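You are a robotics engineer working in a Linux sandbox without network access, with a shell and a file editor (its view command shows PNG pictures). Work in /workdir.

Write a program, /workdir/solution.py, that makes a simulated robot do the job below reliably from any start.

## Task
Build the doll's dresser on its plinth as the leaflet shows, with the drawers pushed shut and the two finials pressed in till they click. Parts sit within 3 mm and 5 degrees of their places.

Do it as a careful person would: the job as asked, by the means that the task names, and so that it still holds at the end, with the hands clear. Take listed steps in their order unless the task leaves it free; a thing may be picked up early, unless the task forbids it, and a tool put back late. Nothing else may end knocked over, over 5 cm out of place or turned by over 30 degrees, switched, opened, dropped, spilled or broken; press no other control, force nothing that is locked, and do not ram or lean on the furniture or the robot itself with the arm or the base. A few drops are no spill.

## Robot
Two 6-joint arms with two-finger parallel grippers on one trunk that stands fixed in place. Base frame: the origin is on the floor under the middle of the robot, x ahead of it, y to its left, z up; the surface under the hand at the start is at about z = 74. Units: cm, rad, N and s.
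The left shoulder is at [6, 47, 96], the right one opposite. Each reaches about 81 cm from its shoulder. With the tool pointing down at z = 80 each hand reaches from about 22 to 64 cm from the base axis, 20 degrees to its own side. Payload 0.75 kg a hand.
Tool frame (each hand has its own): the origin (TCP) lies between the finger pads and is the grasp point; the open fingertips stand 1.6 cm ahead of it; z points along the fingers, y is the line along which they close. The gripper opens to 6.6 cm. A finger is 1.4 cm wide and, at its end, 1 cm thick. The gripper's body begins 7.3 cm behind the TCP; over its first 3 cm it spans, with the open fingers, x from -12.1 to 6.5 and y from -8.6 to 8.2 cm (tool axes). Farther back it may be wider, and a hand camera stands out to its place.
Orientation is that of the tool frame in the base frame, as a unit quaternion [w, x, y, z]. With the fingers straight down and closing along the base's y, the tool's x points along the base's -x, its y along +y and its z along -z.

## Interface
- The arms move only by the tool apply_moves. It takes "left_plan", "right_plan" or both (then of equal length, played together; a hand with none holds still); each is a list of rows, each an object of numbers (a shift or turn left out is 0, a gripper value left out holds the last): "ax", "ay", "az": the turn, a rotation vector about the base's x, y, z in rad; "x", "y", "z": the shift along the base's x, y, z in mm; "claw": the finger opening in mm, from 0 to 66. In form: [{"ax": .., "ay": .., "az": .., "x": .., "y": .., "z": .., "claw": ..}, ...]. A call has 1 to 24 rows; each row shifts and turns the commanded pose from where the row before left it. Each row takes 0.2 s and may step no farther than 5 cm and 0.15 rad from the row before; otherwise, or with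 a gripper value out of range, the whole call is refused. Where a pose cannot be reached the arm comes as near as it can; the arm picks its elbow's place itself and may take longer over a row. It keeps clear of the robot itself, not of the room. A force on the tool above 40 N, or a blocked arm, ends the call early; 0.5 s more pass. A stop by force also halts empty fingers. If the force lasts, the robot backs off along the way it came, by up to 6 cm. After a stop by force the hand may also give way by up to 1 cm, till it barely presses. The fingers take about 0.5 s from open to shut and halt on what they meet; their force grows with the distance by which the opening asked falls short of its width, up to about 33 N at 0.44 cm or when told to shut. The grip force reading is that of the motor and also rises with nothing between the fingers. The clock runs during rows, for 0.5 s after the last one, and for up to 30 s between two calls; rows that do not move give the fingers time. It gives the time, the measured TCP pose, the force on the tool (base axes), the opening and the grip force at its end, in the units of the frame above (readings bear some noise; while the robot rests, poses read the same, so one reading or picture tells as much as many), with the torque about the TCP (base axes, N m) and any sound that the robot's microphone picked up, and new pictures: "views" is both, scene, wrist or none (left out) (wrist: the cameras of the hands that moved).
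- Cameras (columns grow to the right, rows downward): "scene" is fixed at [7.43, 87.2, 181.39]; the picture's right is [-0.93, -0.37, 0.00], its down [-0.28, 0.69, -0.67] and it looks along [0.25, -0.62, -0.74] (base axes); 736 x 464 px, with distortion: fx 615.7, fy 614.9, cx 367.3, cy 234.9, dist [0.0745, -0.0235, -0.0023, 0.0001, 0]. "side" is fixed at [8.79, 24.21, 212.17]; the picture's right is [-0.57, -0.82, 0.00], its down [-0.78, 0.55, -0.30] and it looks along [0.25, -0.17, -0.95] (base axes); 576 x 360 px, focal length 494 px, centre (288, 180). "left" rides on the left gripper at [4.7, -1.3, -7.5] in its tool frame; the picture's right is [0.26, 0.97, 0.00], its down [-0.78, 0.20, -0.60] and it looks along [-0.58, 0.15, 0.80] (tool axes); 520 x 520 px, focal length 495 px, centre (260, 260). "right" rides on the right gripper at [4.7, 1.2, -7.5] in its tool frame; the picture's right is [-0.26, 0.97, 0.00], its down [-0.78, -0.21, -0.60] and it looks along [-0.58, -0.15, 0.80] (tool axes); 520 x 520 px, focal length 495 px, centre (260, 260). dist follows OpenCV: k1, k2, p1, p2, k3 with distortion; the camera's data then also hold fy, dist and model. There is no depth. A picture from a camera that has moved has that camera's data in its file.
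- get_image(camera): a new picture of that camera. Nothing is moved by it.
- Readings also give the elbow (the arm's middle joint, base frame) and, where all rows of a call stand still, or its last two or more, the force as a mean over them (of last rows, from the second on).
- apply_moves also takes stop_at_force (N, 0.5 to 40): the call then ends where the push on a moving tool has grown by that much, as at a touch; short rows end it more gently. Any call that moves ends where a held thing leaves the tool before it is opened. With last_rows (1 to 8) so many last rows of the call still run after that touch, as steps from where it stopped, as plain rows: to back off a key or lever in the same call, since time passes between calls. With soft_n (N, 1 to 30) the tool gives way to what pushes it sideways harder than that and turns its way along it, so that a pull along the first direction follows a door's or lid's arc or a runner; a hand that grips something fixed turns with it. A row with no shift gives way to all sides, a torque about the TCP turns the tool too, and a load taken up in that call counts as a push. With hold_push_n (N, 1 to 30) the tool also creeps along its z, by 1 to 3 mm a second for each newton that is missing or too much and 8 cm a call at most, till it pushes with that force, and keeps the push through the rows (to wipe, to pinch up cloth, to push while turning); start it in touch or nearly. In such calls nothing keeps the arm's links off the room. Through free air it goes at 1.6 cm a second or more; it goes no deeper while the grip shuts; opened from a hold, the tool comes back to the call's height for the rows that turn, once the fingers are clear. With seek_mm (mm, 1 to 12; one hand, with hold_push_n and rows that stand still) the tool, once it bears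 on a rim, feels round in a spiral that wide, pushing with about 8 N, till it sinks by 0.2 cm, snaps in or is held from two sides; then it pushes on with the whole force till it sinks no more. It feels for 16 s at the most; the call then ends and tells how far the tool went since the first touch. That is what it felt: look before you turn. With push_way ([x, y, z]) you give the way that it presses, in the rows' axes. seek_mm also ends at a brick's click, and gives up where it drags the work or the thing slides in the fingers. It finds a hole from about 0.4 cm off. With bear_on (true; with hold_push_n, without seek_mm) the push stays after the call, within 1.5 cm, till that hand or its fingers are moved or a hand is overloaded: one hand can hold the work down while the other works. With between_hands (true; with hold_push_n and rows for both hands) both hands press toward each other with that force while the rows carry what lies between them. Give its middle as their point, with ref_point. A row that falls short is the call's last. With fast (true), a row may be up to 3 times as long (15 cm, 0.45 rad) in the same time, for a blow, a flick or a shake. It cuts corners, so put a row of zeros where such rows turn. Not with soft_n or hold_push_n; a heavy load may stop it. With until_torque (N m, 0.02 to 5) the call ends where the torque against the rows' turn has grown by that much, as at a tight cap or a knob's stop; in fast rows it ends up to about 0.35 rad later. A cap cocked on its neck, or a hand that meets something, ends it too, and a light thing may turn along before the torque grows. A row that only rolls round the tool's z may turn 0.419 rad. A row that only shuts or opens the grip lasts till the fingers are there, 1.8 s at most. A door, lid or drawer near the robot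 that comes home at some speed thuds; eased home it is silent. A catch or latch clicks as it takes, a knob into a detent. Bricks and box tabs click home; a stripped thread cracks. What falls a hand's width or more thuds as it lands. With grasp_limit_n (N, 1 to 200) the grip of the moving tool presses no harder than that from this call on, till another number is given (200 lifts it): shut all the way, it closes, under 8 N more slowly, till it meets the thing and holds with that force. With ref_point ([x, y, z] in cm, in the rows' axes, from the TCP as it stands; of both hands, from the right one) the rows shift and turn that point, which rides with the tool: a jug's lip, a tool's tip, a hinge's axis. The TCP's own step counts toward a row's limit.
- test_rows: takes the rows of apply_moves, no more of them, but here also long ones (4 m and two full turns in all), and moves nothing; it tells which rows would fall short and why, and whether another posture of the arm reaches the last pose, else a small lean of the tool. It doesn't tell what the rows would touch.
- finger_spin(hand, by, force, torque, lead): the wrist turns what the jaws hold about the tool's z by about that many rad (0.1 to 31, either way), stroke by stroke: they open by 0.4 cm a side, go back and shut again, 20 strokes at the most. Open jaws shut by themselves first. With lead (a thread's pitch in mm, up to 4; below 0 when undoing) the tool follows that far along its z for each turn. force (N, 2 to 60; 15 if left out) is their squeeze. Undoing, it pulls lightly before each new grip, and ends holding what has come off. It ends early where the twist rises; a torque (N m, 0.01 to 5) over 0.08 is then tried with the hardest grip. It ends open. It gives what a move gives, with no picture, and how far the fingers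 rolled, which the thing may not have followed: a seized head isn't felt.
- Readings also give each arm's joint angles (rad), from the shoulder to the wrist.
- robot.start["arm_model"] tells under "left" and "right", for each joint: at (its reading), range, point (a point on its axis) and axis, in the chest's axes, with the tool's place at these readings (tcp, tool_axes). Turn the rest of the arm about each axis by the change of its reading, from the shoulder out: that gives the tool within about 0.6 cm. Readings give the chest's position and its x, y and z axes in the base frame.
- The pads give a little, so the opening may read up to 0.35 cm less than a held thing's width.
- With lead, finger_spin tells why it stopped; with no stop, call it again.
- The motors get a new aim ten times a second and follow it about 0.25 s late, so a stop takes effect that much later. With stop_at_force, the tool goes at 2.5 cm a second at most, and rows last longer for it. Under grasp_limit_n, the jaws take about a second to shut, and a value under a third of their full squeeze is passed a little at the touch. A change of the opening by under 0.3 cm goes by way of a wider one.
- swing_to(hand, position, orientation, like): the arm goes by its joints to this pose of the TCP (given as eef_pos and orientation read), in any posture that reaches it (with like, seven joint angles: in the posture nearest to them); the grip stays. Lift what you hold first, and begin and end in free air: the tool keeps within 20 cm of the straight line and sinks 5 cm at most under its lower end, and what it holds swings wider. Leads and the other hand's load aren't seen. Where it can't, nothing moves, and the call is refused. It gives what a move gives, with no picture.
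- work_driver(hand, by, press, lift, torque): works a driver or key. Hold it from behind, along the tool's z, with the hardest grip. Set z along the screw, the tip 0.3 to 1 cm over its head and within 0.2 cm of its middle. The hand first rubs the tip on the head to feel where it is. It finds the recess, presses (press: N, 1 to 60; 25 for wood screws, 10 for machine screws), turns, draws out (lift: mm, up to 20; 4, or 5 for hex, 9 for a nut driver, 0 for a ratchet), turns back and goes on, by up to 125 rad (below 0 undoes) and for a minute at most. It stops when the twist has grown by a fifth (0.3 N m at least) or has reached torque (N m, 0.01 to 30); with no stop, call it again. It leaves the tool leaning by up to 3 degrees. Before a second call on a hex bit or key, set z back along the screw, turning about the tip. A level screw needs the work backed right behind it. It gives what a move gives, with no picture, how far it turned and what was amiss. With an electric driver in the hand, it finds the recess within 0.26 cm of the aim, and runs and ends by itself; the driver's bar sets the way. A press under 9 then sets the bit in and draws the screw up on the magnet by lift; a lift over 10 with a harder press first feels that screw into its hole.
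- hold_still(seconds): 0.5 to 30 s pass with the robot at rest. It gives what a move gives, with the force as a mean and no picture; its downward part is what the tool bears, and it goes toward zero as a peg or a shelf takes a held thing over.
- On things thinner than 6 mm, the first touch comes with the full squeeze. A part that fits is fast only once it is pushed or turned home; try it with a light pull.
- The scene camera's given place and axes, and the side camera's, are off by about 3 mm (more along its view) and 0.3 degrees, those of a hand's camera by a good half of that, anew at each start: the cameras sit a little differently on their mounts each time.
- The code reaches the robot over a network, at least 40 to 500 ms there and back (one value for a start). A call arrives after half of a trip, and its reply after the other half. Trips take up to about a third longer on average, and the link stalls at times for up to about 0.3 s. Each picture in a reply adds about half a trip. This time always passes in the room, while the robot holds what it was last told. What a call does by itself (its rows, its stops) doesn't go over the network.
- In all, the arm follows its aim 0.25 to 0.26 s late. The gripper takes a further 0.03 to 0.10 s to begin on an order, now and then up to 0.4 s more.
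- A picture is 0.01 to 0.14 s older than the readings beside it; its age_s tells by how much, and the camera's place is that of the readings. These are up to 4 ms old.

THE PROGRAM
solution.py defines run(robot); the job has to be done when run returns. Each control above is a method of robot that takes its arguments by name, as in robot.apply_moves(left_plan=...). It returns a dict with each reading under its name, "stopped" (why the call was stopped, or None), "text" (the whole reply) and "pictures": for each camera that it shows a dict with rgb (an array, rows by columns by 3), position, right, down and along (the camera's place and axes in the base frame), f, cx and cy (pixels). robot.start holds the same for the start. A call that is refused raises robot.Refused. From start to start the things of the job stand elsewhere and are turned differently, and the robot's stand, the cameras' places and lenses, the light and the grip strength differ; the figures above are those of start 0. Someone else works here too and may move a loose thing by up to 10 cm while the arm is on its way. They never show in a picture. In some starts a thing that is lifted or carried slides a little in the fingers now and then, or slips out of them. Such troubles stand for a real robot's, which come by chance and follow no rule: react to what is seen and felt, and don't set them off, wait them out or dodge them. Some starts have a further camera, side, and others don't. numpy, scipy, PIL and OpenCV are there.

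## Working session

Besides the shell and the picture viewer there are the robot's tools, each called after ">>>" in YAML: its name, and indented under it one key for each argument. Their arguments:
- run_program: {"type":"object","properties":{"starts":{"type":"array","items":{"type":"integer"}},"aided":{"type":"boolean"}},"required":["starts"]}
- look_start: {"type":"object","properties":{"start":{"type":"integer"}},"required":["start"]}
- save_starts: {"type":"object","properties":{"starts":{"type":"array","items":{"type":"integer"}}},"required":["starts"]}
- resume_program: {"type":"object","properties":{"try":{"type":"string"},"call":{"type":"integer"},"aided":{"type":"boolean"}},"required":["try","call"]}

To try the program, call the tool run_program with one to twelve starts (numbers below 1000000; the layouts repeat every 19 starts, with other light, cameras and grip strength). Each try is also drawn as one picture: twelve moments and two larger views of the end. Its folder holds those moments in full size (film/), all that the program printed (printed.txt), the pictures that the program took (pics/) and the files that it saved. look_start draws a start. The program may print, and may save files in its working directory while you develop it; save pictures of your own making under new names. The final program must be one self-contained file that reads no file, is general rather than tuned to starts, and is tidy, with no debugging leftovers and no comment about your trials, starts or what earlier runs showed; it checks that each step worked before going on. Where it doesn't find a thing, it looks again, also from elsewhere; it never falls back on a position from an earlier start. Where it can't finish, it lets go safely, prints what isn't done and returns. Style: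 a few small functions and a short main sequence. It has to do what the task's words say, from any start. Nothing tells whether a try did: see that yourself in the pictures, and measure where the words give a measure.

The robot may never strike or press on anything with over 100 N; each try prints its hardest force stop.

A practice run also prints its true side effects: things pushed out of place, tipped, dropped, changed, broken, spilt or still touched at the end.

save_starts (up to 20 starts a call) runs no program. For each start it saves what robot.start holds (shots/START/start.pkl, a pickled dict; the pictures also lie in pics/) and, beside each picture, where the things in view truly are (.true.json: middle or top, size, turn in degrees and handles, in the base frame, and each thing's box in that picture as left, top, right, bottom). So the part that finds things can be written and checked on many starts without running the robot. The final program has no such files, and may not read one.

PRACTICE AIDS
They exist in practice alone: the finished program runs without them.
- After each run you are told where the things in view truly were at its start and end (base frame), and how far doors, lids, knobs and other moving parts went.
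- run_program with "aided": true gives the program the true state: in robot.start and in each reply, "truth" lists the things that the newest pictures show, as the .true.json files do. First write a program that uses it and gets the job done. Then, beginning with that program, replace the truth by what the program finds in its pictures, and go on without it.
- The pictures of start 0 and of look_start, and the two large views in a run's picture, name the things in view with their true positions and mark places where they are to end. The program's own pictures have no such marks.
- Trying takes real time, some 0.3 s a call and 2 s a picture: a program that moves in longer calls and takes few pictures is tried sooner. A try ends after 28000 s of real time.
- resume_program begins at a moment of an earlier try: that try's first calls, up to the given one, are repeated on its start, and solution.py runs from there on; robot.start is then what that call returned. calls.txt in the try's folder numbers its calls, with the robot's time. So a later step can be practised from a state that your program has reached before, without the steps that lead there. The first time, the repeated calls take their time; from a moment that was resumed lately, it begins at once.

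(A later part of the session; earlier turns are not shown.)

```bash
cd /workdir && cat src/f_cell.py src/g_room.py
```

```text
# ---------------------------------------------------------------- finding things

RESTS = [turn(X, a) for a in (0, 180, 90, -90)] + [turn(Y, a) for a in (90, -90)]


def resting_poses(shape, yaw_step):
    """The ways in which a part can lie on the mat, at the origin."""
    for rest in RESTS:
        corners = place(rest, shape.starts)
        height = -corners[:, 2].min()
        foot = np.ptp(corners[corners[:, 2] < .05 - height], axis=0)
        if foot[:2].max() > height and (foot[:2].min() > height or np.ptp(corners[:, 2]) < 1.5):
            yield from (shift(z=height) @ turn(Z, yaw) @ rest for yaw in range(0, 360, yaw_step))


def on_mat(point, margin=0):
    return (abs(point[..., :2] - (-6, 0)) < np.add((15, 34), margin)).all()


class Misfit:
    """Where a view shows other colours than the known things should give, and what would explain that."""

    def __init__(self, view, things):
        self.view = view.halved()
        self.drawing = draw(self.view, things)
        self.actual, expected = tint(self.view.rgb), tint(self.drawing.colours)[self.drawing.face]
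        self.usable = (self.drawing.face > 0) & ~self.drawing.hidden
        for name in ("mat", "table"):
            ground = self.usable & np.isin(self.drawing.owners[self.drawing.face], [i for i, t in enumerate(things) if t.name == name])
            if ground.sum() > 2000:
                expected[ground] += np.median((self.actual - expected)[ground], axis=0).clip(-.25, .25)
        self.error = np.where(self.usable, np.minimum(np.square(self.actual - expected).sum(2), .25), 0)

    def spots(self):
        """The middles of the patches on or near the mat that are not explained, the largest first."""
        patches = cv2.morphologyEx(np.uint8(self.error > .06), cv2.MORPH_OPEN, np.ones((4, 4)))
        _, _, stats, middles = cv2.connectedComponentsWithStats(patches)
        return [middles[i] for i in np.argsort(-stats[1:, 4]) + 1
                if stats[i, 4] > 40 and on_mat(self.view.on_plane(middles[i], 0), (2, 12))]

    def best_near(self, name, T, reach):
        """How much a part explains at best when slid from T by up to reach pixels, and its pose then."""
        drawing = draw(self.view, [Thing(name, T)])
        shown = np.uint8((drawing.face > 0) & ((drawing.near > .9 * self.drawing.near) | self.drawing.hidden))
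        x, y, width, height = cv2.boundingRect(shown)
        if not width:
            return 0, T
        tints, gain = np.round(tint(drawing.colours)[drawing.face[y:y + height, x:x + width]] * 3), 0
        shown, window = shown[y:y + height, x:x + width] > 0, np.s_[y:y + height + 2 * reach, x:x + width + 2 * reach]
        for kind in np.unique(tints[shown], axis=0):
            mask = shown & (tints == kind).all(2)
            colour = tint(drawing.colours)[drawing.face[y:y + height, x:x + width][mask]].mean(0)
            after = np.minimum(np.square(self.actual - colour).sum(2) * .5, .25) * self.usable
            gain = gain + cv2.matchTemplate(np.pad(np.float32(self.error - after), reach)[window], np.float32(mask), cv2.TM_CCORR)
        pixel = self.view.project(T[:3, 3]) + np.array(np.unravel_index(gain.argmax(), gain.shape))[::-1] - reach
        return gain.max(), pose(self.view.on_plane(pixel, T[2, 3]), T[:3, :3])


def find_kit(picture):
    """The kit's frame in the robot's, from the green mat and what is fixed on it, or None."""
    given, height = camera_pose(picture), 76.5
    view = View(picture, Thing("camera", given))
    grid = np.moveaxis(np.mgrid[0:110:.5, -80:80:.5, height:height + 1][..., 0], 0, -1)
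    from_above = cv2.remap(view.rgb, np.float32(view.project(grid)), None, cv2.INTER_LINEAR)
    redness, yellowness = np.moveaxis(tint(from_above), -1, 0)
    green = np.float32((redness < -.12) & (yellowness > -.12) & (from_above[..., 1] > 35))
    outline, options = np.moveaxis(np.mgrid[-42:42:.5, -42:42:.5, 0:1][..., 0], 0, -1), []
    for yaw in range(-45, 46):
        beyond = (abs(place(shift(6) @ turn(Z, -yaw), outline.reshape(-1, 3))[:, :2]) - (15, 34)).max(1)
        fits = cv2.matchTemplate(green, np.float32((beyond < 0) - 1. * ((beyond > 0) & (beyond < 3))).reshape(168, 168), cv2.TM_CCORR)
        options.append((fits.max(), yaw, *np.unravel_index(fits.argmax(), fits.shape)))
    _, yaw, row, column = max(options)
    view.camera.expect(inv(shift(*grid[row + 84, column + 84]) @ turn(Z, yaw)) @ given, spread(2, 2, 2, .01, .01, .03))
    things = [Thing(name, np.eye(4)) for name in ("mat", "table")] + [Thing(name, shift(*at)) for name, *at in HOLDERS]
    fit([view], things, [view.camera], ((8, 6), (4, 3), (3,)))
    kit = given @ inv(view.camera.pose)
    if sum(thing.edges_found - .4 * thing.edges_in_view for thing in things) > 0:
        return pose(kit[:3, 3], rotation(Z, np.arctan2(kit[1, 0], kit[0, 0])))


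class Cell:
    """The arms and all that is known to be around them."""

    def __init__(self, robot, kit):
        self.robot, self.setbacks = robot, 0
        self.arms = [Arm(robot, name, kit) for name in ("left", "right")]
        self.fixtures = [Thing(name, np.eye(4)) for name in ("mat", "table")]
        self.keep_off = [Thing("platform", inv(kit)), Thing("leaflet", shift(11, 0, -1.8) @ turn(Y, 30))]
        self.parts = [Thing(name, shift(*at), IN_HOLDER) for name, *at in HOLDERS]
        self.parts[0].goal, self.parts[0].doubt = self.parts[0].pose, IN_PLACE

    @property
    def lost(self):
        return sorted(KIT - collections.Counter(part.name for part in self.parts))

    def other(self, arm):
        return self.arms[arm is self.arms[0]]

    def load(self, arm):
        return next((part for part in self.parts if part.holder is arm), None)

    def scenery(self, but=None):
        return self.fixtures + [part for part in self.parts if part is not but] + [p for arm in self.arms for p in arm.parts()]

    def obstacles(self, but=None):
        return self.fixtures + self.keep_off + [part for part in self.parts if part is not but and not part.holder]

    def photo(self, arm):
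        return View(self.robot.get_image(camera=arm.name)["pictures"][arm.name], arm.camera)

    def look(self, *arms):
        """Corrects the arms and the parts by new pictures of these arms' cameras."""
        views = [self.photo(arm) for arm in arms]
        self.study(views)
        return views

    def study(self, views):
        for view in views:
            view.camera.holder.nudge(rough_aim(view, self.scenery(), view.camera.holder))
        for arm, doubt in zip(self.arms, fit(views, self.scenery(), self.arms + self.parts)):
            arm.home, arm.doubt = arm.error, doubt + .02 * DRIFT
        for view in views:
            self.tell_colours(view)

    def tell_colours(self, view):
        """Names each loose drawer by the colour that its front has shown so far."""
        things, (redness, yellowness) = self.scenery(), np.moveaxis(tint(view.rgb), -1, 0)
        drawing, votes = draw(view, things), np.int8(redness > .55) - (yellowness < -.3)
        for index, part in enumerate(things):
            if part.name in DRAWERS and part.goal is None and part.seen:
                front = np.flatnonzero(drawing.owners == index)[:6]
                part.redness += votes[np.isin(drawing.face, front) & ~drawing.hidden].sum()
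                part.name = DRAWERS[int(part.redness < 0)] if abs(part.redness) > 20 else part.name

    def calibrate(self, view):
        """Finds how a hand's camera sits on its mount, by the fingertips in its picture."""
        fingers = view.camera.holder.parts()
        fingers[0].doubt = fingers[1].doubt = IN_PLACE
        view.camera.doubt, = fit([view], fingers, [view.camera], ((16, 10), (6, 4), (3,)))

    def fitting(self, views, candidates, but=None):
        """Those candidates whose edges can be laid on the pictures', the best first."""
        for part in candidates:
            fit(views, self.scenery(but) + [part], [part], ((10, 6), (4, 3)))
        return sorted([part for part in candidates if part.clearly_seen], key=lambda part: -part.merit)

    def identify(self, view, misfit, spot):
        """The lost part that explains a spot of the picture, in its holder or lying anyhow."""
        for upright in (True, False):
            options = [(*misfit.best_near(name, shift(*at), 1), name) for name, *at in HOLDERS if name in self.lost]
            for name in self.lost:
                for T in [T for T in resting_poses(SHAPES[name], 20) if (T[2, 2] > .9) == upright]:
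                    at = misfit.view.on_plane(spot, T[2, 3])
                    at = at if on_mat(at) else misfit.view.on_plane(spot, T[2, 3] - 1.8)
                    options.append((*misfit.best_near(name, pose(at, T[:3, :3]), 20), name))
            options.sort(key=lambda option: -option[0])
            candidates = [Thing(name, T, ON_MAT) for gain, T, name in options[:5] if gain > 5]
            found = [(misfit.best_near(part.name, part.pose, 1)[0], part) for part in self.fitting([view], candidates)
                     if not any(part.overlaps(known) for known in self.parts)]
            gain, part = max(found, key=lambda pair: pair[0], default=(0, None))
            if gain > 5:
                return part

    def search(self, view):
        """Looks in one picture for the lost parts."""
        tried = []
        while self.lost and len(tried) < 6:
            misfit = Misfit(view, self.scenery())
            spots = [spot for spot in misfit.spots() if all(norm(spot - old) > 12 for old in tried)]
            if not spots:
                return
            tried.append(spots[0])
            part = self.identify(view, misfit, spots[0])
            if part:
                part.home = part.pose
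                self.parts.append(part)
                self.tell_colours(view)

# ---------------------------------------------------------------- keeping clear

BODY_BALLS = np.array([*[(-.4, y, -8.6, 2.9) for y in (-6, -3, 0, 3, 6)], (-9, 0, -11.3, 4), (-5, 0, -11.5, 2.6),
                       (-1, 0, -12, 3.8), (0, 0, -16, 3.8), (0, 0, -20, 4)])
FINGER_BALLS = np.array([(.3, .25, 1, .8), (.15, .85, -.7, 1.3), (-.1, 1.5, -3.1, 2.2), (-.2, 1.7, -5.6, 2.7)])
FINGER_POINTS = np.vstack([np.linspace(*finger_ring(z)[pair], 3 + 2 * (z < 0)) for pair in ([0, 1], [2, 3])
                           for z in (1.64, 1.25, .8, .3, -.2, -.75, -1.3, -1.9, -2.5, -3.2, -4, -4.8)])


def on_both_fingers(rows, opening):
    """Points or balls of one finger, for both fingers at each opening."""
    half = np.asarray(opening, float)[..., None, None] / 2 * np.eye(rows.shape[1])[1]
    return np.concatenate([rows + half, (rows + half) * (1, -1, 1, 1)[:rows.shape[1]]], -2)


def hand_balls(arm, T, opening, fingers=FINGER_BALLS):
    """The middles and radii of balls that cover the hand at each tool pose."""
    body = np.vstack([BODY_BALLS, (5.3, 1.4 * arm.sign, -8.2, 1.5)])
    balls = np.concatenate([np.broadcast_to(body, (len(T), *body.shape)),
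                            on_both_fingers(fingers, np.broadcast_to(opening, len(T)))], 1)
    return place(T, balls[..., :3]), balls[0, :, 3]


def link_balls(places):
    shoulder, elbow, wrist = places[:, 1], places[:, 2], places[:, 4]
    balls = [shoulder + k * (elbow - shoulder) for k in (.35, .55, .8, 1)] + [elbow + k * (wrist - elbow) for k in np.arange(1, 7) / 7]
    return np.stack(balls, 1), np.array([6] * 4 + [4.5] * 6)


def arm_balls(arm, q, opening, **fingers):
    _, places, T = arm.chain(np.reshape(q, (-1, 6)))
    (hand, hand_radii), (links, link_radii) = hand_balls(arm, T, opening, **fingers), link_balls(places)
    return np.concatenate([hand, links], 1), np.r_[hand_radii, link_radii]


def ball_gaps(first, second):
    """The gap between each set of balls of the first and each of the second."""
    (a, a_radii), (b, b_radii) = first, second
    flat_a, flat_b = np.float32(a.reshape(-1, 3)), np.float32(b.reshape(-1, 3))
    squares = np.square(flat_a).sum(1)[:, None] + np.square(flat_b).sum(1) - 2 * flat_a @ flat_b.T
    distances = np.sqrt(np.maximum(squares, 0)).reshape(*a.shape[:2], *b.shape[:2])
    return ((distances - np.float32(b_radii)).min(3) - a_radii[:, None]).min(1)


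def room(points, radii, things, far=3):
    """For each set of balls, the gap to the nearest of the things' boxes."""
    radii, flat = np.broadcast_to(radii, points.shape[:2]).ravel(), np.float32(points.reshape(-1, 3))
    gaps, axes = np.full(len(flat), float(far)), flat.T.copy()
    for thing in things:
        corners, near = place(thing.where, thing.shape.starts), np.arange(len(flat))
        for axis in (2, 1, 0):
            near = near[abs(axes[axis, near] - (corners[:, axis].max() + corners[:, axis].min()) / 2)
                        < np.ptp(corners[:, axis]) / 2 + far + radii[near]]
        local = place(inv(thing.where), flat[near]).T.copy()
        for box in thing.shape.boxes if len(near) else ():
            out = abs(local - box.mean(1)[:, None]) - np.diff(box) / 2
            distance = np.sqrt(np.square(np.maximum(out, 0)).sum(0)) + np.minimum(out.max(0), 0)
            gaps[near] = np.minimum(gaps[near], distance - radii[near])
    return gaps.reshape(points.shape[:2]).min(1)


FINE_FINGERS = np.vstack([np.c_[FINGER_POINTS, np.zeros(len(FINGER_POINTS))], FINGER_BALLS[-1:]])


def room_for_arm(arm, q, opening, things):
    """The gap between the arm and the things, or the arm's own links, at each posture."""
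    if not len(q):
        return np.zeros(0)
    points, radii = arm_balls(arm, q, opening, fingers=FINE_FINGERS)
    hand, links = points[:, :len(BODY_BALLS) + 1], points[:, -10:-3]
    own = norm(hand[:, :, None] - links[:, None], axis=3) - radii[:hand.shape[1], None] - radii[-10:-3]
    return np.minimum(room(points, radii, things), own.min((1, 2)) + 1)


def strain(q):
    """What a posture costs for being near the joints' limits."""
    margin = np.minimum(q - JOINT_RANGE[0], JOINT_RANGE[1] - q)
    return np.nan_to_num(8 * np.square(np.maximum(.35 - margin, 0)).sum(-1), nan=np.inf)


def tightness(gap, least=.03, enough=.6):
    return np.where(gap < least, np.inf, 2 * np.square(np.maximum(1 - gap / enough, 0)))


def way_through(cell, arm, goal):
    """Joint waypoints from where the arm is to goal that keep clear of everything, or None."""
    load, other, opening = cell.load(arm), cell.other(arm), arm.opening
    things = cell.obstacles() + [part for part in cell.parts if part.holder is other]
    in_the_way = arm_balls(other, other.angles, other.opening)

    def gaps(q):
        found = np.minimum(room_for_arm(arm, q, opening, things), ball_gaps(arm_balls(arm, q, opening), in_the_way)[:, 0] - .7)
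        return np.minimum(found, room(place(arm.tool(q) @ load.pose, load.shape.points), 0, things)) if load else found

    if not ball_gaps(arm_balls(arm, goal, opening), in_the_way).item() > .7:
        return None
    ends = np.array([arm.angles, goal])
    end_gaps, end_places = np.minimum(gaps(ends), 2), arm.tool(ends)[:, :3, 3]

    def clear(q):
        from_ends = norm(arm.tool(q)[:, None, :3, 3] - end_places, axis=2)
        return gaps(q) > np.minimum((end_gaps - .25 + .2 * from_ends).min(1), 2)

    def sweep(a, b):
        return abs(a - b) @ (55, 55, 40, 15, 20, 8)

    lifts = [shift(-back, 0, up) for back in (0, 4, 10) for up in (0, 3, 7, 13, 20)][1:]
    near = [arm.solve(np.array([lift @ T for lift in lifts] + [T @ shift(z=-k) for k in (3, 7)])) for T in arm.tool(ends)]
    anywhere = ends[0] + dice.random((80, 1)) * (ends[1] - ends[0]) + dice.normal((0, -.25, .1, 0, 0, 0), .25, (80, 6))
    nodes = np.vstack(near + [anywhere])
    nodes = nodes[np.isfinite(strain(nodes))]
    nodes = np.vstack([ends, nodes[clear(nodes)]])
    lengths, checked = sweep(nodes[:, None], nodes) + 6, set()
    for _ in range(150):
        before = dijkstra(lengths, indices=1, return_predecessors=True)[1]
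        if before[0] < 0:
            break
        route = [0]
        while route[-1] != 1:
            route.append(before[route[-1]])
        for a, b in set(zip(route, route[1:])) - checked:
            if not clear(np.linspace(nodes[a], nodes[b], int(lengths[a, b] / 1.3))).all():
                lengths[a, b] = lengths[b, a] = 0
                break
            checked.add((a, b))
        else:
            return nodes[route]


def travel(cell, arm, goal, opening=None):
    """Takes an arm through free air to the joint angles goal."""
    waypoints = way_through(cell, arm, goal)
    if waypoints is None:
        raise Mishap(f"no free way for the {arm.name} arm")
    pace, path = (2.2, .09) if cell.load(arm) else (3.5, .12), []
    for a, b in zip(waypoints, waypoints[1:]):
        poses = arm.tool(np.linspace(a, b, 9))
        length = sum(abs(step_to(A, B)) for A, B in zip(poses, poses[1:]))
        count = int(1.4 * max(norm(length[:3]) / pace[0], norm(length[3:]) / pace[1], abs(b - a).max() / .2)) + 2
        path += [a + share * (b - a) for share in eased(count)] + [b]
    arm.follow(path, opening=opening)


RESTING = np.array([.3, -.35, 1.9, 0, 1.5, .3])


def go_to_work(cell, arm, poses, opening=None):
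    """Takes an arm to the first of the poses in which it will work; an idle other arm makes room first."""
    other, postures = cell.other(arm), arm.solve(np.array(poses))
    if not np.isfinite(postures).all():
        raise Mishap(f"that is out of the {arm.name} arm's reach")
    gap = ball_gaps(arm_balls(arm, postures, OPEN), arm_balls(other, other.angles, OPEN)).min()
    if not cell.load(other) and (gap < 4 or way_through(cell, arm, postures[0]) is None):
        travel(cell, other, RESTING)
    travel(cell, arm, postures[0], opening)


def viewpoint(cell, arm, target, from_side, distances, beside=None):
    """Joint angles from which the arm's camera sees target past the balls beside, preferably from from_side."""
    choices = np.array(list(itertools.product(range(0, 360, 15), range(10, 90, 12), range(0, 360, 45), distances)))
    bearing, rise, roll, distance = choices.T
    cameras = shift(*target) @ turn(Z, bearing) @ turn(Y, 90 + rise) @ turn(Z, roll) @ pose(-distance[:, None] * Z)
    q = arm.solve(cameras @ inv(arm.camera.pose))
    cost = strain(q) + distance / 8 + 2 * norm(cameras[:, :3, 2] + unit(from_side), axis=1) + .3 * abs(np.nan_to_num(q) - arm.angles).sum(1)
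    best = np.argsort(cost)[:400]
    best = best[np.isfinite(cost[best])]
    cost = cost[best] + tightness(room_for_arm(arm, q[best], OPEN, cell.obstacles()), 2, 3)
    if beside and len(best):
        cost += tightness(ball_gaps(arm_balls(arm, q[best], OPEN), beside).min(1), 2.5, 6)
        marks = target + 2.5 * np.vstack([0 * Z, np.eye(3), -np.eye(3), 2 * Y, -2 * Y])
        rays = marks[:, None] + np.linspace(.05, .9, 12)[:, None] * (cameras[best, None, None, :3, 3] - marks[:, None])
        blocked = ball_gaps((rays.reshape(-1, 12, 3), np.zeros(12)), (beside[0][:1], beside[1])) < 0
        cost += 4 * blocked.reshape(len(best), -1).mean(1)
    if not np.isfinite(cost).any():
        raise Mishap(f"no view for the {arm.name} camera")
    return q[best[cost.argmin()]]
```

```bash
cd /workdir && cat src/h_plan.py src/j_main.py
```

```text
# ---------------------------------------------------------------- choosing grips

# Where a part may be pinched: the axis of closing, the width, the places, and what such a grip costs.
PINCHES = {
    "cupboard side": [(Y, .6, itertools.product((-1.4, 0, 1.2), [0], (-2, -1, 1.3, 2.6)), 0),
                      (X, 4.5, itertools.product([0], (-.3, 0, .3), (-1.5, 1.5)), 2)],
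    "rack side": [(Y, .6, itertools.product((-.4, .4), [0], (-2.5, .15, 2.6, 3.3)), 0),
                  (X, 2.4, itertools.product([0], (-.3, 0, .3), (-2.5, .15, 2.8)), 2)],
    "drawer shelf": [(X, 4.5, itertools.product([0], (-5.1, -3.2, -2, -1.1, 1.1, 2, 3.2, 5.1), (0, .3)), 0)],
    "worktop": [(X, 5.8, itertools.product([0], range(-6, 7, 2), (-.15, .15)), 0)],
    "cornice": [(X, 3.7, itertools.product([0], range(-6, 7, 2), (-.15, .15)), 0)],
    "plate shelf": [(X, 2.4, itertools.product([0], (-5, 0, 5), (-.3, 0, .3)), 0),
                    (Z, .6, itertools.product([-.65], (-3, -1.5, 0, 1.5, 3), [0]), 0)],
    "back panel": [(X, .5, [*itertools.product([0], (-3.5, 0, 3.5), (-6.5, 6.5)), *itertools.product([0], (-3.5, 3.5), (-3, 3))], 0)],
    "red drawer": [(Y, 5.5, itertools.product((-1.2, -.6, .6), [0], (-.3, .5)), 0),
                   (X, 4.5, itertools.product([.65], (-1.9, 1.9), (-.3, .5)), .5)],
    "finial": [(Y, 1.4, [(0, 0, .45)], 0)],
}
PINCHES = {name: [(axis, width, list(spots), cost) for axis, width, spots, cost in ways] for name, ways in PINCHES.items()}
PINCHES["blue drawer"] = PINCHES["red drawer"]
PAD = np.array([.33, 0, 1.2])
BACK_OFF, PUT_DOWN_COST, HANDOVER_COST = 3.5, 3, 3

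Grips = collections.namedtuple("Grips", "tool width cost")
Berth = collections.namedtuple("Berth", "pose way length")
Leg = collections.namedtuple("Leg", "arm tool width")
Plan = collections.namedtuple("Plan", "cost part leg then")


def clear_of(width):
    return np.minimum(width + 1, OPEN)


def spins(name):
    """The turns about its own axis that leave a part looking the same."""
    return turn(Z, np.arange(0, 360, 20 if name == "finial" else 360))


@functools.cache
def grips_for(name, askew):
    """The tool's poses in the part's frame at which the fingers can pinch it, squarely or also askew."""
    found, leans = [], [(np.eye(3), 0)]
    if askew and name == "back panel":
        leans += [(rotation(axis, angle), 3) for axis in (Y, Z) for angle in (-.13, .13)]
    elif askew:
        leans += [(rotation(Z, angle), 2 + 10 * abs(angle)) for angle in (-.3, -.2, -.1, .1, .2, .3)]
    for axis, width, spots, cost in PINCHES[name]:
        for spot, side, angle, (lean, more) in itertools.product(spots, (1, -1), np.radians(range(0, 360, 10)), leans):
            along = rotation(axis, angle) @ np.roll(axis, 1)
            T = pose(spot, lean @ np.c_[np.cross(side * axis, along), side * axis, along]) @ shift(*-PAD)
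            found.append((T, width, cost + more + .06 * norm(spot)))
    tool, width, cost = map(np.array, zip(*found))
    in_tool = place(inv(tool), SHAPES[name].points)
    depth = np.where(abs(in_tool[..., 0]) < 2, -in_tool[..., 2], 0).max(1).clip(0)
    return Grips(tool[depth < 4.5], width[depth < 4.5], (cost + .1 * depth)[depth < 4.5])


def grips_and_start(cell, part, berth, askew):
    """The grips on a part, and what each costs each arm to begin with; a held part has its present grip alone."""
    grips, turns = grips_for(part.name, askew), spins(part.name)
    if part.holder:
        grips = Grips(*[np.concatenate([column, [now]]) for column, now in zip(grips, (inv(part.pose), part.width, 0))])
    present = np.tile(np.arange(len(grips.tool)) == len(grips.tool) - 1, len(turns))
    grips = Grips((turns[:, None] @ grips.tool).reshape(-1, 4, 4), *np.tile(grips[1:], len(turns)))
    if part.holder:
        return grips, {arm: np.where(present & (arm is part.holder), 0, np.inf) for arm in cell.arms}
    return grips, {arm: berth_costs(arm, part.name, berth, grips, cell.obstacles(but=part)) for arm in cell.arms}


def however_spun(part, costs):
    count = len(spins(part.name))
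    return {arm: np.tile(cost.reshape(count, -1).min(0), count) for arm, cost in costs.items()}


def berth_costs(arm, name, berth, grips, things=None, among=True, opening=OPEN):
    """What each grip costs for taking a part from a berth or bringing it there; without things, by reach alone."""
    cost, tried = np.full(len(grips.tool), np.inf), np.flatnonzero(np.broadcast_to(among, len(grips.tool)))
    tried = tried[np.isfinite(strain(arm.solve(berth.pose @ grips.tool[tried])))]
    at, width = berth.pose @ grips.tool[tried], grips.width[tried]
    visits = [(at @ shift(z=-BACK_OFF), np.maximum(opening, clear_of(width))), (at @ shift(z=-1.5), clear_of(width)), (at, clear_of(width))]
    visits += [(shift(*-berth.way * berth.length * share) @ at, width) for share in (.3, .6, 1)]
    q = arm.solve(np.array([T for T, _ in visits]))
    looking_up = np.maximum((at @ arm.camera.pose)[:, 2, 2] + .4, 0)
    cost[tried] = strain(q).max(0) + looking_up + np.where(np.ptp(np.nan_to_num(q), axis=0).max(1) < 1.5, 0, np.inf)
    for k in (2, 0, 5, 1, 3, 4) if things else ():
        left = np.isfinite(cost[tried])
        gaps = room_for_arm(arm, q[k, left], visits[k][1][left], things + [Thing(name, berth.pose)] * (k < 3))
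        cost[tried[left]] += tightness(gaps) / 3
    return cost


def free_berths(cell, part, liking):
    """Places on the mat where the part could be laid down, at the three spots with most room and liking."""
    spots = np.array([(x, y, 1) for x in range(-17, 6) for y in range(-31, 32)], float)
    things, berths = cell.obstacles(but=part), []
    holders = SHAPES["mat"].boxes[1:]
    space = norm(np.maximum(abs(spots[:, None] - holders.mean(2)) - np.ptp(holders, axis=2) / 2, 0), axis=2).min(1)
    merit = np.minimum(space, room(spots[:, None], 0, things[2:], 7)) + liking(spots)
    for _ in range(3):
        spot = spots[merit.argmax()]
        merit[norm(spots - spot, axis=1) < 6] = -np.inf
        for T in resting_poses(part.shape, 30):
            T = shift(*spot[:2]) @ T
            points = place(T, part.shape.points)
            if on_mat(points, -.5) and room(np.maximum(points, (-np.inf, -np.inf, .6))[None], 0, things)[0] > .5:
                berths.append(Berth(T, -Z, 2.5))
    return berths


def handover_costs(giver, taker, grips, given, taken):
    """What it costs for the two hands to hold the part at once, for each pair of grips."""
    balls = [hand_balls(arm, grips.tool[which], clear_of(grips.width[which])) for arm, which in ((giver, given), (taker, taken))]
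    facing = grips.tool[given, :3, 2] @ grips.tool[taken, :3, 2].T
    return HANDOVER_COST + tightness(ball_gaps(*balls), 1.2, 3.5) + np.where(facing < .5, abs(facing + .2), np.inf)


def one_more_leg(cell, part, grips, to_go, so_far, berths):
    """The cost to the goal of each arm and grip, if the part is regripped once more, and how that is done."""
    costs = {arm: np.full(len(grips.tool), np.inf) for arm in cell.arms}
    how = {arm: np.full(len(grips.tool), None) for arm in cell.arms}

    def offer(arm, cost, ways):
        for index in np.flatnonzero(cost + grips.cost < costs[arm]):
            costs[arm][index], how[arm][index] = cost[index] + grips.cost[index], ways(index)

    for giver in cell.arms:
        taker, given = cell.other(giver), np.flatnonzero(np.isfinite(so_far[giver]))
        taken = np.argsort(to_go[taker])[:min(400, np.isfinite(to_go[taker]).sum())]
        if len(given) and len(taken) and part.name != "finial":
            pairs = np.full((len(grips.tool), len(taken)), np.inf)
            for some in np.array_split(given, len(given) // 100 + 1):
                pairs[some] = handover_costs(giver, taker, grips, some, taken) + to_go[taker][taken]
            best = taken[pairs.argmin(1)]
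            offer(giver, pairs.min(1), lambda index: Leg(taker, grips.tool[best[index]], grips.width[best[index]]))

    def by_way_of(berth, things):
        downward = (berth.pose @ grips.tool)[:, 2, 2] < -.3
        onward = min((berth_costs(arm, part.name, berth, grips, things, downward & np.isfinite(to_go[arm])) + to_go[arm]).min()
                     for arm in cell.arms)
        return {arm: PUT_DOWN_COST + onward + berth_costs(
            arm, part.name, berth, grips, things, downward & np.isfinite(so_far[arm] + onward)) for arm in cell.arms}

    hopes = [min((cost + so_far[arm]).min() for arm, cost in by_way_of(berth, None).items()) for berth in berths]
    for k in np.argsort(hopes)[:min(12, np.isfinite(hopes).sum())]:
        for arm, cost in by_way_of(berths[k], cell.obstacles(but=part)).items():
            offer(arm, cost, lambda index: berths[k])
    return costs, how


def way_up(part):
    return Berth(part.where, -Z, max(2.2, 3.5 - place(part.where, part.shape.starts)[:, 2].min()))


def way_out(part, step):
    """The berth in which a part lies: it comes out of the dresser as it went in, and else upward."""
    offset = part.where[:3, 3] - step.goal[:3, 3]
    if norm(np.cross(offset, step.way)) < .8 and -offset @ step.way < step.gates[0]:
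        return Berth(part.where, step.way, step.gates[0] + 1 + offset @ step.way)
    return way_up(part)


def plan(cell, part, step, askew=False):
    """The cheapest way of a part to its goal: the grip to begin with, and what to do with it:
    a Leg to hand it over to, a Berth to lay it in, or None to fit it in."""
    grips, so_far = grips_and_start(cell, part, way_out(part, step), askew)
    grips = grips._replace(cost=grips.cost + cell.setbacks * dice.random(len(grips.cost)))
    goal = Berth(shift(*-step.way * step.short) @ step.goal, step.way, step.gates[0] + 1.2 - step.short)
    off_line = norm(np.cross(place(grips.tool, PAD[None])[:, 0], step.way), axis=1)
    to_go = {arm: berth_costs(arm, part.name, goal, grips, cell.obstacles(but=part), opening=0) + grips.cost + .2 * off_line
             for arm in cell.arms}
    how, options = {arm: np.full(len(grips.tool), None) for arm in cell.arms}, []
    for legs in (1, 2, 3):
        for arm, cost in (to_go if part.holder else however_spun(part, to_go)).items():
            k = (so_far[arm] + cost).argmin()
            options.append(Plan(so_far[arm][k] + cost[k], part, Leg(arm, grips.tool[k], grips.width[k]), how[arm][k]))
        best = min(options, key=lambda option: option.cost)
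        if best.cost < 3.5 * legs + 1 or legs == 3:
            return best
        if legs == 1:
            later = however_spun(part, to_go)
            berths = free_berths(cell, part, lambda at: -.15 * np.max([norm(at - arm.base[:3, 3], axis=1) for arm in cell.arms], 0))
        else:
            anyhow = {arm: np.zeros(len(grips.tool)) for arm in cell.arms}
            later = however_spun(part, one_more_leg(cell, part, grips, later, anyhow, berths)[0])
        to_go, how = one_more_leg(cell, part, grips, later, so_far, berths)


def plan_aside(cell, part):
    """The cheapest way to lay a part that is in the way somewhere else, the same side up."""
    grips, so_far = grips_and_start(cell, part, way_up(part), False)
    options = [Plan(np.inf, part, None, None)]
    for berth in free_berths(cell, part, lambda at: .5 * np.minimum(norm(at - part.where[:3, 3], axis=1), 16)):
        for arm in cell.arms if berth.pose[2, :3] @ part.where[2, :3] > .9 else ():
            cost = so_far[arm] + grips.cost + berth_costs(
                arm, part.name, berth, grips, cell.obstacles(but=part), np.isfinite(so_far[arm]))
            options.append(Plan(cost.min(), part, Leg(arm, grips.tool[cost.argmin()], grips.width[cost.argmin()]), berth))
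    return min(options, key=lambda option: option.cost)


def in_the_way(cell, parts, step):
    """A loose thing on the mat without which one of these parts could be brought to its goal."""
    known = cell.parts
    lying = [thing for thing in known if thing.doubt is ON_MAT and thing not in parts]
    for thing in sorted(lying, key=lambda thing: norm(thing.where[:2, 3] - (-8, 0))):
        cell.parts = [part for part in known if part is not thing]
        cost = min(plan(cell, part, step).cost for part in parts)
        cell.parts = known
        if np.isfinite(cost):
            return thing
# ---------------------------------------------------------------- the job

ATTEMPTS = 8


def loose(cell, name):
    return [part for part in cell.parts if part.name == name and part.goal is None]


def choose(cell, step):
    """The best plan for one of the loose parts of the step's kind, or else for a thing in its way."""
    parts = [part for part in loose(cell, step.name) if part.holder] or loose(cell, step.name)
    if not parts:
        raise Mishap(f"no {step.name} is to be seen")
    for askew in (False, True):
        best = min((plan(cell, part, step, askew) for part in parts), key=lambda option: option.cost)
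        if np.isfinite(best.cost):
            return best
        hindrance = None if parts[0].holder or askew else in_the_way(cell, parts, step)
        if hindrance and np.isfinite((best := plan_aside(cell, hindrance)).cost):
            return best
    raise Mishap(f"the {step.name} cannot be gripped as it lies")


def bring(cell, step):
    """Takes a loose part of the step's kind to its place, regripping it on the way as needed."""
    for _ in range(9):
        if not any(part.holder for part in cell.parts):
            survey(cell)
        _, part, leg, then = choose(cell, step)
        if part.name != step.name:
            pick_up(cell, part, leg, way_up(part))
            lay_down(cell, part, then)
        elif not part.holder:
            pick_up(cell, part, leg, way_out(part, step))
        else:
            hold(part, leg)
            if then is None:
                fit_in(cell, part, step)
                return part
            (hand_over if isinstance(then, Leg) else lay_down)(cell, part, then)
    raise Mishap(f"the {step.name} gets no nearer")


def seat(cell, part, step):
    """Looks whether a part that was let go is home, and pushes it there if it isn't."""
    for attempt in range(4):
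        views = check(cell, *cell.arms)
        guesses = [shift(*-step.way * back) @ part.home for back in (.4, .8, 1.3, 1.8)]
        if not (refind(cell, views, part, guesses) and in_line(cell, part, step)):
            raise Mishap(f"the {part.name} is not in its joints")
        if still_to_go(cell, part, step) < .15:
            part.goal, part.doubt = step.goal, IN_PLACE
            part.home = part.pose if part.name == "finial" else step.goal
            return
        part.home = part.pose
        press(cell, part, step, max(step.force, .5) * (1 + attempt / 2))
    raise Mishap(f"the {part.name} does not go home")


def recover(cell, step):
    """Gets the hands clear of what they touch after a mishap, and makes sure of what they hold."""
    for arm in cell.arms:
        part, things = cell.load(arm), cell.obstacles() + [part for part in cell.parts if part.holder]
        if not part and room_for_arm(arm, arm.angles[None], arm.opening, things)[0] < .8:
            back_off(arm, arm.opening)
    for part in [part for part in cell.parts if part.holder]:
        try:
            check_hold(cell, part)
        except Mishap:
            cell.parts.remove(part)
        if norm(part.where[:3, 3] - step.goal[:3, 3]) < step.gates[0] + 1:
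            berth = way_out(part, step)
            part.holder.slide(shift(*-berth.way * berth.length) @ part.holder.where)
    for arm in cell.arms if cell.setbacks > 1 else ():
        if not cell.load(arm):
            travel(cell, arm, RESTING)


def build(cell, step):
    for cell.setbacks in range(ATTEMPTS):
        try:
            if cell.setbacks:
                recover(cell, step)
            started = [part for part in loose(cell, step.name) if not part.holder and in_line(cell, part, step)]
            seat(cell, started[0] if started else bring(cell, step), step)
            return True
        except (Mishap, cell.robot.Refused) as trouble:
            print(f"{step.name}: {trouble}")


def run(robot):
    cell = Cell(robot, find_kit(robot.start["pictures"]["scene"]))
    for x, y in LOOKOUTS[:2]:
        look_down_on(cell, x, y)
    for step in STEPS:
        if not build(cell, step):
            break
```

```bash
cd /workdir && cat src/i_skills.py dev/log.py dev/few.py
```

```text
# ---------------------------------------------------------------- looking for parts

LOOKOUTS = [(-7, 22), (-7, -24), (-9, 3), (-7, -8), (4, 20), (4, -20), (-18, 26), (-18, -26), (-18, 0), (6, 0),
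            (-4, 38), (-4, -38)]
FROM_ABOVE, FROM_ASIDE = np.array([-.5, -.3, 1]), np.array([-1, -.4, .5])


def check(cell, *arms):
    """Looks; a part that has gone from its place on the mat is sought in the same pictures."""
    views = cell.look(*arms)
    gone = [part for part in cell.parts if part.missed and part.doubt is ON_MAT]
    for part in gone:
        cell.parts.remove(part)
    for view in views if gone else ():
        cell.search(view)
    return views


def look_down_on(cell, x, y):
    """Looks at a place of the mat with the nearer of the free hands."""
    arm = min(cell.arms, key=lambda arm: abs(arm.base[1, 3] - y) + 100 * bool(cell.load(arm)))
    posture = viewpoint(cell, arm, np.array([x, y, 0.]), FROM_ABOVE * (1, arm.sign, 1), (34, 40))
    go_to_work(cell, arm, [arm.tool(posture)], OPEN)
    view, = check(cell, arm)
    if arm.camera.pose is arm.camera.home:
        cell.calibrate(view)
    cell.search(view)


def survey(cell):
    """Looks over the mat, place by place, till all parts are known."""
    for x, y in LOOKOUTS:
        if cell.lost:
            look_down_on(cell, x, y)


def watch_from_aside(cell, arm, point, poses):
    """Brings the other hand's camera to where it sees a point while the arm works in these poses."""
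    watcher, postures = cell.other(arm), arm.solve(np.array([*poses, arm.where]))
    if not np.isfinite(postures).all():
        raise Mishap(f"that is out of the {arm.name} arm's reach")
    side, beside = FROM_ASIDE * (1, watcher.sign, 1), arm_balls(arm, postures, OPEN)
    travel(cell, watcher, viewpoint(cell, watcher, point, side, (20, 24, 29, 35), beside), OPEN)


def refind(cell, views, part, guesses):
    """Tries other poses for a part whose edges fit poorly; tells whether it is seen then."""
    if not part.clearly_seen:
        rivals = [Thing(part.name, T, 4 * part.doubt, part.holder) for T in [part.pose, *guesses]]
        for best in cell.fitting(views, rivals, but=part)[:1]:
            if best.merit > part.merit:
                part.pose, part.edges_found, part.edges_in_view = best.pose, best.edges_found, best.edges_in_view
    return part.seen


def check_hold(cell, part, *arms):
    """Finds how a part sits in the fingers, by these arms' cameras or both; tells how far it has slid."""
    views = check(cell, *arms or cell.arms)
    slides = [shift(x, 0, z) for x, z in ((.6, 0), (-.6, 0), (0, .6), (0, 1.2), (.6, .8), (-.6, .8))]
    swings = [turn(Y, angle) for angle in (10, -10, 20, -20, 35, -35)]
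    if not refind(cell, views, part, [shift(*PAD) @ slip @ shift(*-PAD) @ part.home for slip in slides + swings]):
        raise Mishap(f"the {part.name} is not to be seen in the {part.holder.name} hand")
    slip, part.home = norm(part.from_home() * (1, 1, 1, 4, 4, 4)), part.pose
    return slip


# ---------------------------------------------------------------- handling

def take(cell, part, leg, then=()):
    """Closes a hand on a part, where it lies or where the other hand holds it."""
    arm, planned, name = leg.arm, part.where, part.name

    def tool(before):
        return part.where @ leg.tool @ shift(z=-before)

    go_to_work(cell, arm, [tool(BACK_OFF), tool(0), *then], OPEN)
    for _ in range(3):
        if part.holder:
            check_hold(cell, part)
        else:
            views = check(cell, arm)
            if part in cell.parts and not part.seen:
                cell.parts.remove(part)
                cell.search(views[0])
        if part not in cell.parts or part.name != name or norm(step_to(planned, part.where) * (1, 1, 1, 6, 6, 6)) > 2:
            raise Mishap(f"the {name} is not where it was")
        if norm(step_to(arm.where, tool(BACK_OFF))[:3]) < 1:
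            break
        arm.go(tool(BACK_OFF))
    arm.go(tool(1.5), clear_of(leg.width))
    arm.settle(tool(1.4), .25, 2)
    arm.slide(tool(0))
    arm.settle(tool(0), .15, 2)
    if norm(step_to(arm.where, tool(0))[:3]) > .45:
        raise Mishap(f"the fingers do not get round the {name}")
    arm.grip(0)
    if not leg.width - .4 < arm.opening < leg.width + .7:
        raise Mishap(f"the fingers closed to {arm.opening} cm on the {name}")


def back_off(arm, width):
    arm.grip(clear_of(width))
    arm.slide(arm.where @ shift(z=-1.2))
    arm.go(arm.where @ shift(z=1.2 - BACK_OFF))


def hold(part, leg):
    part.expect(inv(leg.tool), GRIPPED, leg.arm)
    part.width = leg.width


def pick_up(cell, part, leg, berth):
    lift = shift(*-berth.way * berth.length)
    take(cell, part, leg, [lift @ part.where @ leg.tool])
    hold(part, leg)
    leg.arm.slide(lift @ leg.arm.where)
    if abs(leg.tool[:3, 1]).max() < .999 and part.name != "finial":
        part.doubt = ASKEW
        check_hold(cell, part, leg.arm)
        part.doubt = GRIPPED


def let_go(part):
    arm = part.holder
    part.expect(part.where, LET_GO)
    back_off(arm, part.width)


def meeting(cell, part, leg):
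    """The holder's joint angles at which the other hand can best take the part over."""
    giver, count = part.holder, 6000
    tools = np.array([inv(part.pose), leg.tool])
    middle = np.mean([arm.base[:3, 3] for arm in cell.arms], 0)
    at = np.c_[dice.uniform(-17, -8, count), middle[1] + dice.uniform(-8, 8, count), dice.uniform(9, 20, count)]
    poses = pose(at, Rotation.random(count, random_state=dice).as_matrix()) @ shift(*-tools[:, :3, 3].mean(0))
    visits = [(arm, arm.solve(poses @ tool @ shift(z=-back))) for arm, tool in zip((giver, leg.arm), tools) for back in (0, BACK_OFF)]
    cost = sum(strain(q) + .05 * np.square(np.nan_to_num(q[:, 3])) for _, q in visits) + at[:, 2] / 10
    cost += sum(np.maximum((poses @ tool @ arm.camera.pose)[:, 2, 2] + .4, 0) for arm, tool in zip((giver, leg.arm), tools))
    best = np.argsort(cost)[:min(200, np.isfinite(cost).sum())]
    if len(best):
        gaps = [room_for_arm(arm, q[best], OPEN, cell.obstacles()) for arm, q in visits]
        gaps.append(room(place(poses[best], part.shape.points), 0, cell.obstacles()))
        gaps.append(.8 + ball_gaps(arm_balls(giver, visits[0][1][best], clear_of(part.width)),
                                   arm_balls(leg.arm, visits[2][1][best], clear_of(leg.width))).diagonal())
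        cost = cost[best] + tightness(np.min(gaps, 0), 1.8, 3)
        if np.isfinite(cost).any():
            return visits[0][1][best[cost.argmin()]]
    raise Mishap(f"the hands cannot meet with the {part.name}")


def hand_over(cell, part, leg):
    giver, width = part.holder, part.width
    go_to_work(cell, giver, [giver.tool(meeting(cell, part, leg))])
    check_hold(cell, part, giver)
    take(cell, part, leg)
    hold(part, leg)
    back_off(giver, width)


def lay_down(cell, part, berth):
    arm = part.holder

    def tool(above):
        return shift(z=above) @ berth.pose @ inv(part.pose)

    go_to_work(cell, arm, [tool(berth.length), tool(0) @ shift(z=-BACK_OFF), tool(0)])
    if check_hold(cell, part, arm) > 1:
        raise Mishap(f"the {part.name} has shifted in the fingers")
    arm.go(tool(.5))
    arm.slide(tool(-.15))
    let_go(part)
    part.expect(pose((*part.pose[:2, 3], berth.pose[2, 3]), berth.pose[:3, :3]), ON_MAT)


# ---------------------------------------------------------------- joining

def joints(cell, step):
    """For each mate of a step, the point where the part will touch it, and how far that lies off its place."""
    for mate in cell.parts:
        if mate.name == step.mates and mate.goal is not None:
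            point = np.clip(place(inv(mate.goal), step.goal[:3, 3]), mate.shape.low, mate.shape.high)
            yield place(mate.goal, point), place(mate.pose, point) - place(mate.goal, point)


def target(cell, step):
    """The step's goal, shifted as the parts are that it meets."""
    return shift(*np.mean([off for _, off in joints(cell, step)], 0)) @ step.goal


def still_to_go(cell, part, step):
    """How far the part is from home along its way, at the joint where it is farthest."""
    return max((point + off - place(part.where @ inv(step.goal), point)) @ step.way for point, off in joints(cell, step))


def in_line(cell, part, step):
    """Whether a part lies in its joints, be it not yet home."""
    step_left = step_to(part.where, target(cell, step))
    askew = norm(np.cross(part.where[:3, 2], Z)) if part.name == "finial" else norm(step_left[3:])
    return norm(np.cross(step_left[:3], step.way)) < .3 and askew < .09 and -.3 < still_to_go(cell, part, step) < step.gates[-1] - .2


def meeting_point(part, step):
    return step.goal[:3, 3] + step.way * ((part.shape.starts @ step.way).max() - step.gates[0])


def fit_in(cell, part, step):
    """Leads a held part through its gates, while the other hand's camera watches too."""
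    arm = part.holder

    def tool(before):
        return shift(*-step.way * before) @ target(cell, step) @ inv(part.pose)

    def look():
        if check_hold(cell, part) > .7:
            raise Mishap(f"the {part.name} has shifted in the fingers")

    def passes(gate):
        arm.slide(tool(gate + .45))
        arm.settle(tool(gate + .45), tries=2)
        arm.slide(tool(gate - .5), min(step.force, 1.5) * step.way)
        look()
        if still_to_go(cell, part, step) < gate - .25:
            return True
        arm.slide(shift(*-step.way * (gate + .6 - step_to(part.where, step.goal)[:3] @ step.way)) @ arm.where)
        look()

    poses = [tool(step.short), tool(step.short) @ shift(z=-BACK_OFF), tool(step.gates[0] + 1.2)]
    watch_from_aside(cell, arm, meeting_point(part, step), poses)
    travel(cell, arm, arm.solve(poses[-1]))
    look()
    for gate in step.gates:
        if still_to_go(cell, part, step) > gate - .25 and not any(passes(gate) for _ in range(6)):
            raise Mishap(f"the {part.name} does not go in")
    arm.slide(tool(step.short), step.force * step.way)
    look()
    let_go(part)


@functools.cache
def pokes():
    """Poses of a shut hand whose fingertips are at the origin and point more or less along z."""
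    return np.array([turn(Z, bearing) @ turn(Y, tilt) @ turn(Z, roll - bearing) @ shift(-.33, 0, -1.7)
                     for tilt in (0, 15, 30, 45) for bearing in range(0, 360, 45 if tilt else 360) for roll in range(0, 360, 30)])


def press(cell, part, step, force):
    """Pushes a part home with shut fingers."""
    facing = turn(Y, 90 if step.way[0] else 180) @ pokes()

    def tool(part_at, before):
        return shift(*place(part_at, step.spot) - before * step.way) @ facing

    options = []
    for arm in cell.arms:
        start, end = arm.solve(tool(part.where, 1.5)), arm.solve(tool(step.goal, .5))
        cost = strain(start) + strain(end) + 3 - 3 * facing[:, :3, 2] @ step.way + .5 * abs(np.nan_to_num(start) - arm.angles).sum(1)
        fine = np.isfinite(cost)
        cost[fine] += tightness(room_for_arm(arm, start[fine], .6, cell.obstacles()), .3, 1.2)
        cost[fine] += tightness(room_for_arm(arm, end[fine], .6, cell.obstacles(but=part) + [Thing(part.name, step.goal)]), .2, .5)
        options.append((cost.min(), arm, cost.argmin()))
    cost, arm, choice = min(options, key=lambda option: option[0])
    if not np.isfinite(cost):
        raise Mishap(f"no fingertip gets at the {part.name}")
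    facing = facing[choice]
    watch_from_aside(cell, arm, place(part.where, step.spot), [tool(step.goal, 0), tool(part.where, 1.5)])
    travel(cell, arm, arm.solve(tool(part.where, 1.5)), 0)
    check(cell, *cell.arms)
    arm.settle(tool(part.where, .6), .15)
    arm.slide(tool(target(cell, step), -.1), force * step.way)
    arm.slide(tool(target(cell, step), 1.5))
    part.expect(shift(*step.way * (step_to(part.where, target(cell, step))[:3] @ step.way)) @ part.where, LET_GO)
import pickle, time, traceback, zlib, base64
np.set_printoptions(linewidth=220, suppress=True, precision=2)
DEV = dict(calls=0, looks=0, t=0, moves=[], truth=[])


class Spy:
    def __init__(self, robot):
        self.r, self.start, self.Refused = robot, robot.start, robot.Refused

    def __getattr__(self, name):
        if name.startswith('__') or name == 'r': raise AttributeError(name)
        def call(**k):
            reply = getattr(self.r, name)(**k)
            DEV['calls'] += 1
            DEV['t'] = reply.get('t', DEV['t'])
            if reply.get('truth'): DEV['truth'] = reply['truth']
            if name != 'get_image':
                extra = [l for l in reply['text'].splitlines() if not l.startswith(('left', 'right', 'chest', 't:'))]
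                if extra or reply['stopped']: say('   !!', name, reply['stopped'], extra)
            return reply
        return call


def say(*a):
    print(f"[{DEV['calls']} {DEV['t']:.0f}s]", *a, flush=True)


def fmt(v):
    v = np.asarray(v)
    return ' '.join(f'{x * 10:+.1f}' for x in v[:3]) + ('|' + ' '.join(f'{np.degrees(x):+.1f}' for x in v[3:]) if len(v) > 3 else '')


def state_of(cell):
    robot = cell.robot
    cell.robot = None
    for a in cell.arms: a.robot = None
    ids = {id(b): i for i, b in enumerate(cell.arms)}
    def thing(t): return {k: (ids[id(v)] if k == 'holder' and v is not None else v) for k, v in t.__dict__.items()}
    out = {k: ([thing(t) for t in v] if k in ('parts', 'fixtures', 'keep_off') else v) for k, v in cell.__dict__.items() if k != 'arms'}
    out['arms'] = [{k: (thing(v) if k == 'camera' else v) for k, v in a.__dict__.items()} for a in cell.arms]
    out = pickle.dumps(out)
    cell.robot = robot
    for a in cell.arms: a.robot = robot
    return out


def cell_of(data, robot):
    d = pickle.loads(data)
    cell = Cell.__new__(Cell)
    arms = [Arm.__new__(Arm) for _ in range(2)]
    def thing(k):
        t = Thing(k['name'], k['pose']); t.__dict__.update(k)
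        if t.holder is not None: t.holder = arms[t.holder]
        for D in (ON_MAT, IN_PLACE, IN_HOLDER, LET_GO, GRIPPED):
            if t.doubt is not None and np.array_equal(D, t.doubt): t.doubt = D
        return t
    for a, k in zip(arms, d['arms']):
        a.__dict__.update(k); a.camera = thing(k['camera']); a.robot = robot
    cell.__dict__.update({k: ([thing(t) for t in v] if k in ('parts', 'fixtures', 'keep_off') else v) for k, v in d.items()})
    cell.arms, cell.robot = arms, robot
    return cell


def true_pose(cell, part):
    names = {'worktop': 'dresser worktop', 'red drawer': 'red doll drawer', 'blue drawer': 'blue doll drawer'}
    c = [t for t in DEV['truth'] if t['name'] == names.get(part.name, part.name)]
    if not c: return ''
    kit = cell.arms[0].kit[:3, 3]
    o = np.array([54 + 5 * round((kit[0] - 54) / 5), 7.5 + 5 * round((kit[1] - 7.5) / 5), 76.5])
    t = min(c, key=lambda t: norm(np.array(t['centre']) - o - part.where[:3, 3]))
    return f" true-est {fmt(np.array(t['centre']) - o - part.where[:3, 3])} yaw {t['yaw'] + 90:.0f} tilt {t['tilt']}"


_look, _photo, _send, _follow = Cell.look, Cell.photo, Arm.send, Arm.follow


def look(cell, *arms):
    before, tools, poses = state_of(cell), [a.where for a in arms], {id(p): p.pose for p in cell.parts}
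    t0 = time.process_time()
    views = _look(cell, *arms)
    DEV['looks'] += 1
    pickle.dump(dict(truth=DEV['truth'], calls=DEV['calls'], before=before, after=state_of(cell), arms=[a.name for a in arms], f=[v.f for v in views],
                     jpg=[cv2.imencode('.jpg', v.rgb, [cv2.IMWRITE_JPEG_QUALITY, 95, cv2.IMWRITE_JPEG_SAMPLING_FACTOR, cv2.IMWRITE_JPEG_SAMPLING_FACTOR_444])[1] for v in views]), open(f"look{DEV['looks']:03d}.pkl", 'wb'))
    everything = cell.parts + cell.fixtures
    say(f" look{DEV['looks']}", *[f'{a.name[0]} {fmt(step_to(T, a.where))}' for a, T in zip(arms, tools)],
        f"all {sum(p.edges_found for p in everything):.0f}/{sum(p.edges_in_view for p in everything):.0f}",
        *[f'MISSED {p.name} {p.edges_found:.0f}/{p.edges_in_view:.0f}' for p in cell.parts if p.missed])
    p = DEV.get('part')
    if p in cell.parts:
        step = DEV.get('step')
        togo = f" togo {still_to_go(cell, p, step):.2f} off {fmt(step_to(target(cell, step), p.where))}" if step and norm(p.where[:3, 3] - step.goal[:3, 3]) < step.gates[0] + 2 else f" at {p.where[:3, 3]} {np.degrees(step_to(np.eye(4), p.where)[3:]).round(1)}"
        say(f"     {p.name} {p.edges_found:.0f}/{p.edges_in_view:.0f}{togo} changed {fmt(step_to(poses[id(p)], p.pose))}" + true_pose(cell, p))
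        for m in cell.parts:
            if m.goal is not None and norm(m.from_home() * (1, 1, 1, 6, 6, 6)) > .17: say(f"        mate {m.name} {m.goal[:3, 3]} {m.edges_found:.0f}/{m.edges_in_view:.0f} off {fmt(m.from_home())}" + true_pose(cell, m))
    DEV['moves'].append(('look', [(a.name, a.reading, a.error, a.doubt) for a in arms]))
    return views


def follow(arm, path, force=None, opening=None, **k):
    start, trim = arm.angles, arm.trim
    reply = _follow(arm, path, force, opening, **k)
    DEV['moves'].append(('move', arm.name, start, np.array(path), arm.order, arm.reading, arm.error, force, trim, DEV.get('phase'), reply[arm.name + '_ft_force']))
    if DEV.get('loud', 1) and DEV.get('phase') != 'travel':
        say(f"       {arm.name[0]} move {fmt(step_to(arm.tool(start), arm.tool(path[-1]))[:3])} miss {fmt(step_to(arm.tool(path[-1]), arm.where))} F {reply[arm.name + '_ft_force']} open {arm.opening}/{reply[arm.name + '_grip_force']}", '' if force is None or not force.any() else f'push {norm(force)}')
    return reply


Cell.look, Arm.follow = look, follow


def traced(name, show=lambda *a, **k: ''):
    inner = globals()[name]
    def outer(*a, **k):
        phase, DEV['phase'] = DEV.get('phase'), name
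        for x in a:
            if isinstance(x, Thing): DEV['part'] = x
        if show: say(name, show(*a, **k))
        try:
            return inner(*a, **k)
        except Mishap as e:
            say('   MISHAP in', name, e)
            raise
        finally:
            DEV['phase'] = phase
    globals()[name] = outer


def leg_text(leg):
    return f"{leg.arm.name} w{leg.width} at {place(leg.tool, PAD).round(1)} z{leg.tool[:3, 2].round(2)} cam{leg.tool[:3, 0].round(1)}"


traced('travel', None)
traced('take', lambda c, p, l: f'{p.name} at {p.where[:3, 3]} {leg_text(l)}')
traced('fit_in', lambda c, p, s: f'{p.name} to {s.goal[:3, 3]}')
traced('hand_over')
traced('lay_down', lambda c, p, b: f'{b.pose[:3, 3]} {b.pose[:3, :3].round(1).tolist()}')
traced('let_go')
traced('look_down_on', lambda c, x, y: f'{x} {y}')
traced('press', lambda c, p, s, f: f'{p.name} {f}')
traced('seat')
traced('recover')
_build = build


def build(cell, step):
    index = [s is step for s in STEPS].index(True)
    pickle.dump(dict(state=state_of(cell), calls=DEV['calls'], index=index), open(f'state{index:02d}.pkl', 'wb'))
    say(f'=== STEP {index} {step.name}')
    DEV['step'] = step
    try:
        return _build(cell, step)
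    finally:
        pickle.dump(DEV['moves'], open('moves.pkl', 'wb'))


_run = run


def run(robot):
    t0 = time.time()
    try:
        globals().get('dev_run', _run)(Spy(robot))
    except Exception:
        print(traceback.format_exc())
    pickle.dump(DEV['moves'], open('moves.pkl', 'wb'))
    say('real', round(time.time() - t0), 'cpu', round(time.process_time()))
ATTEMPTS = 2
```

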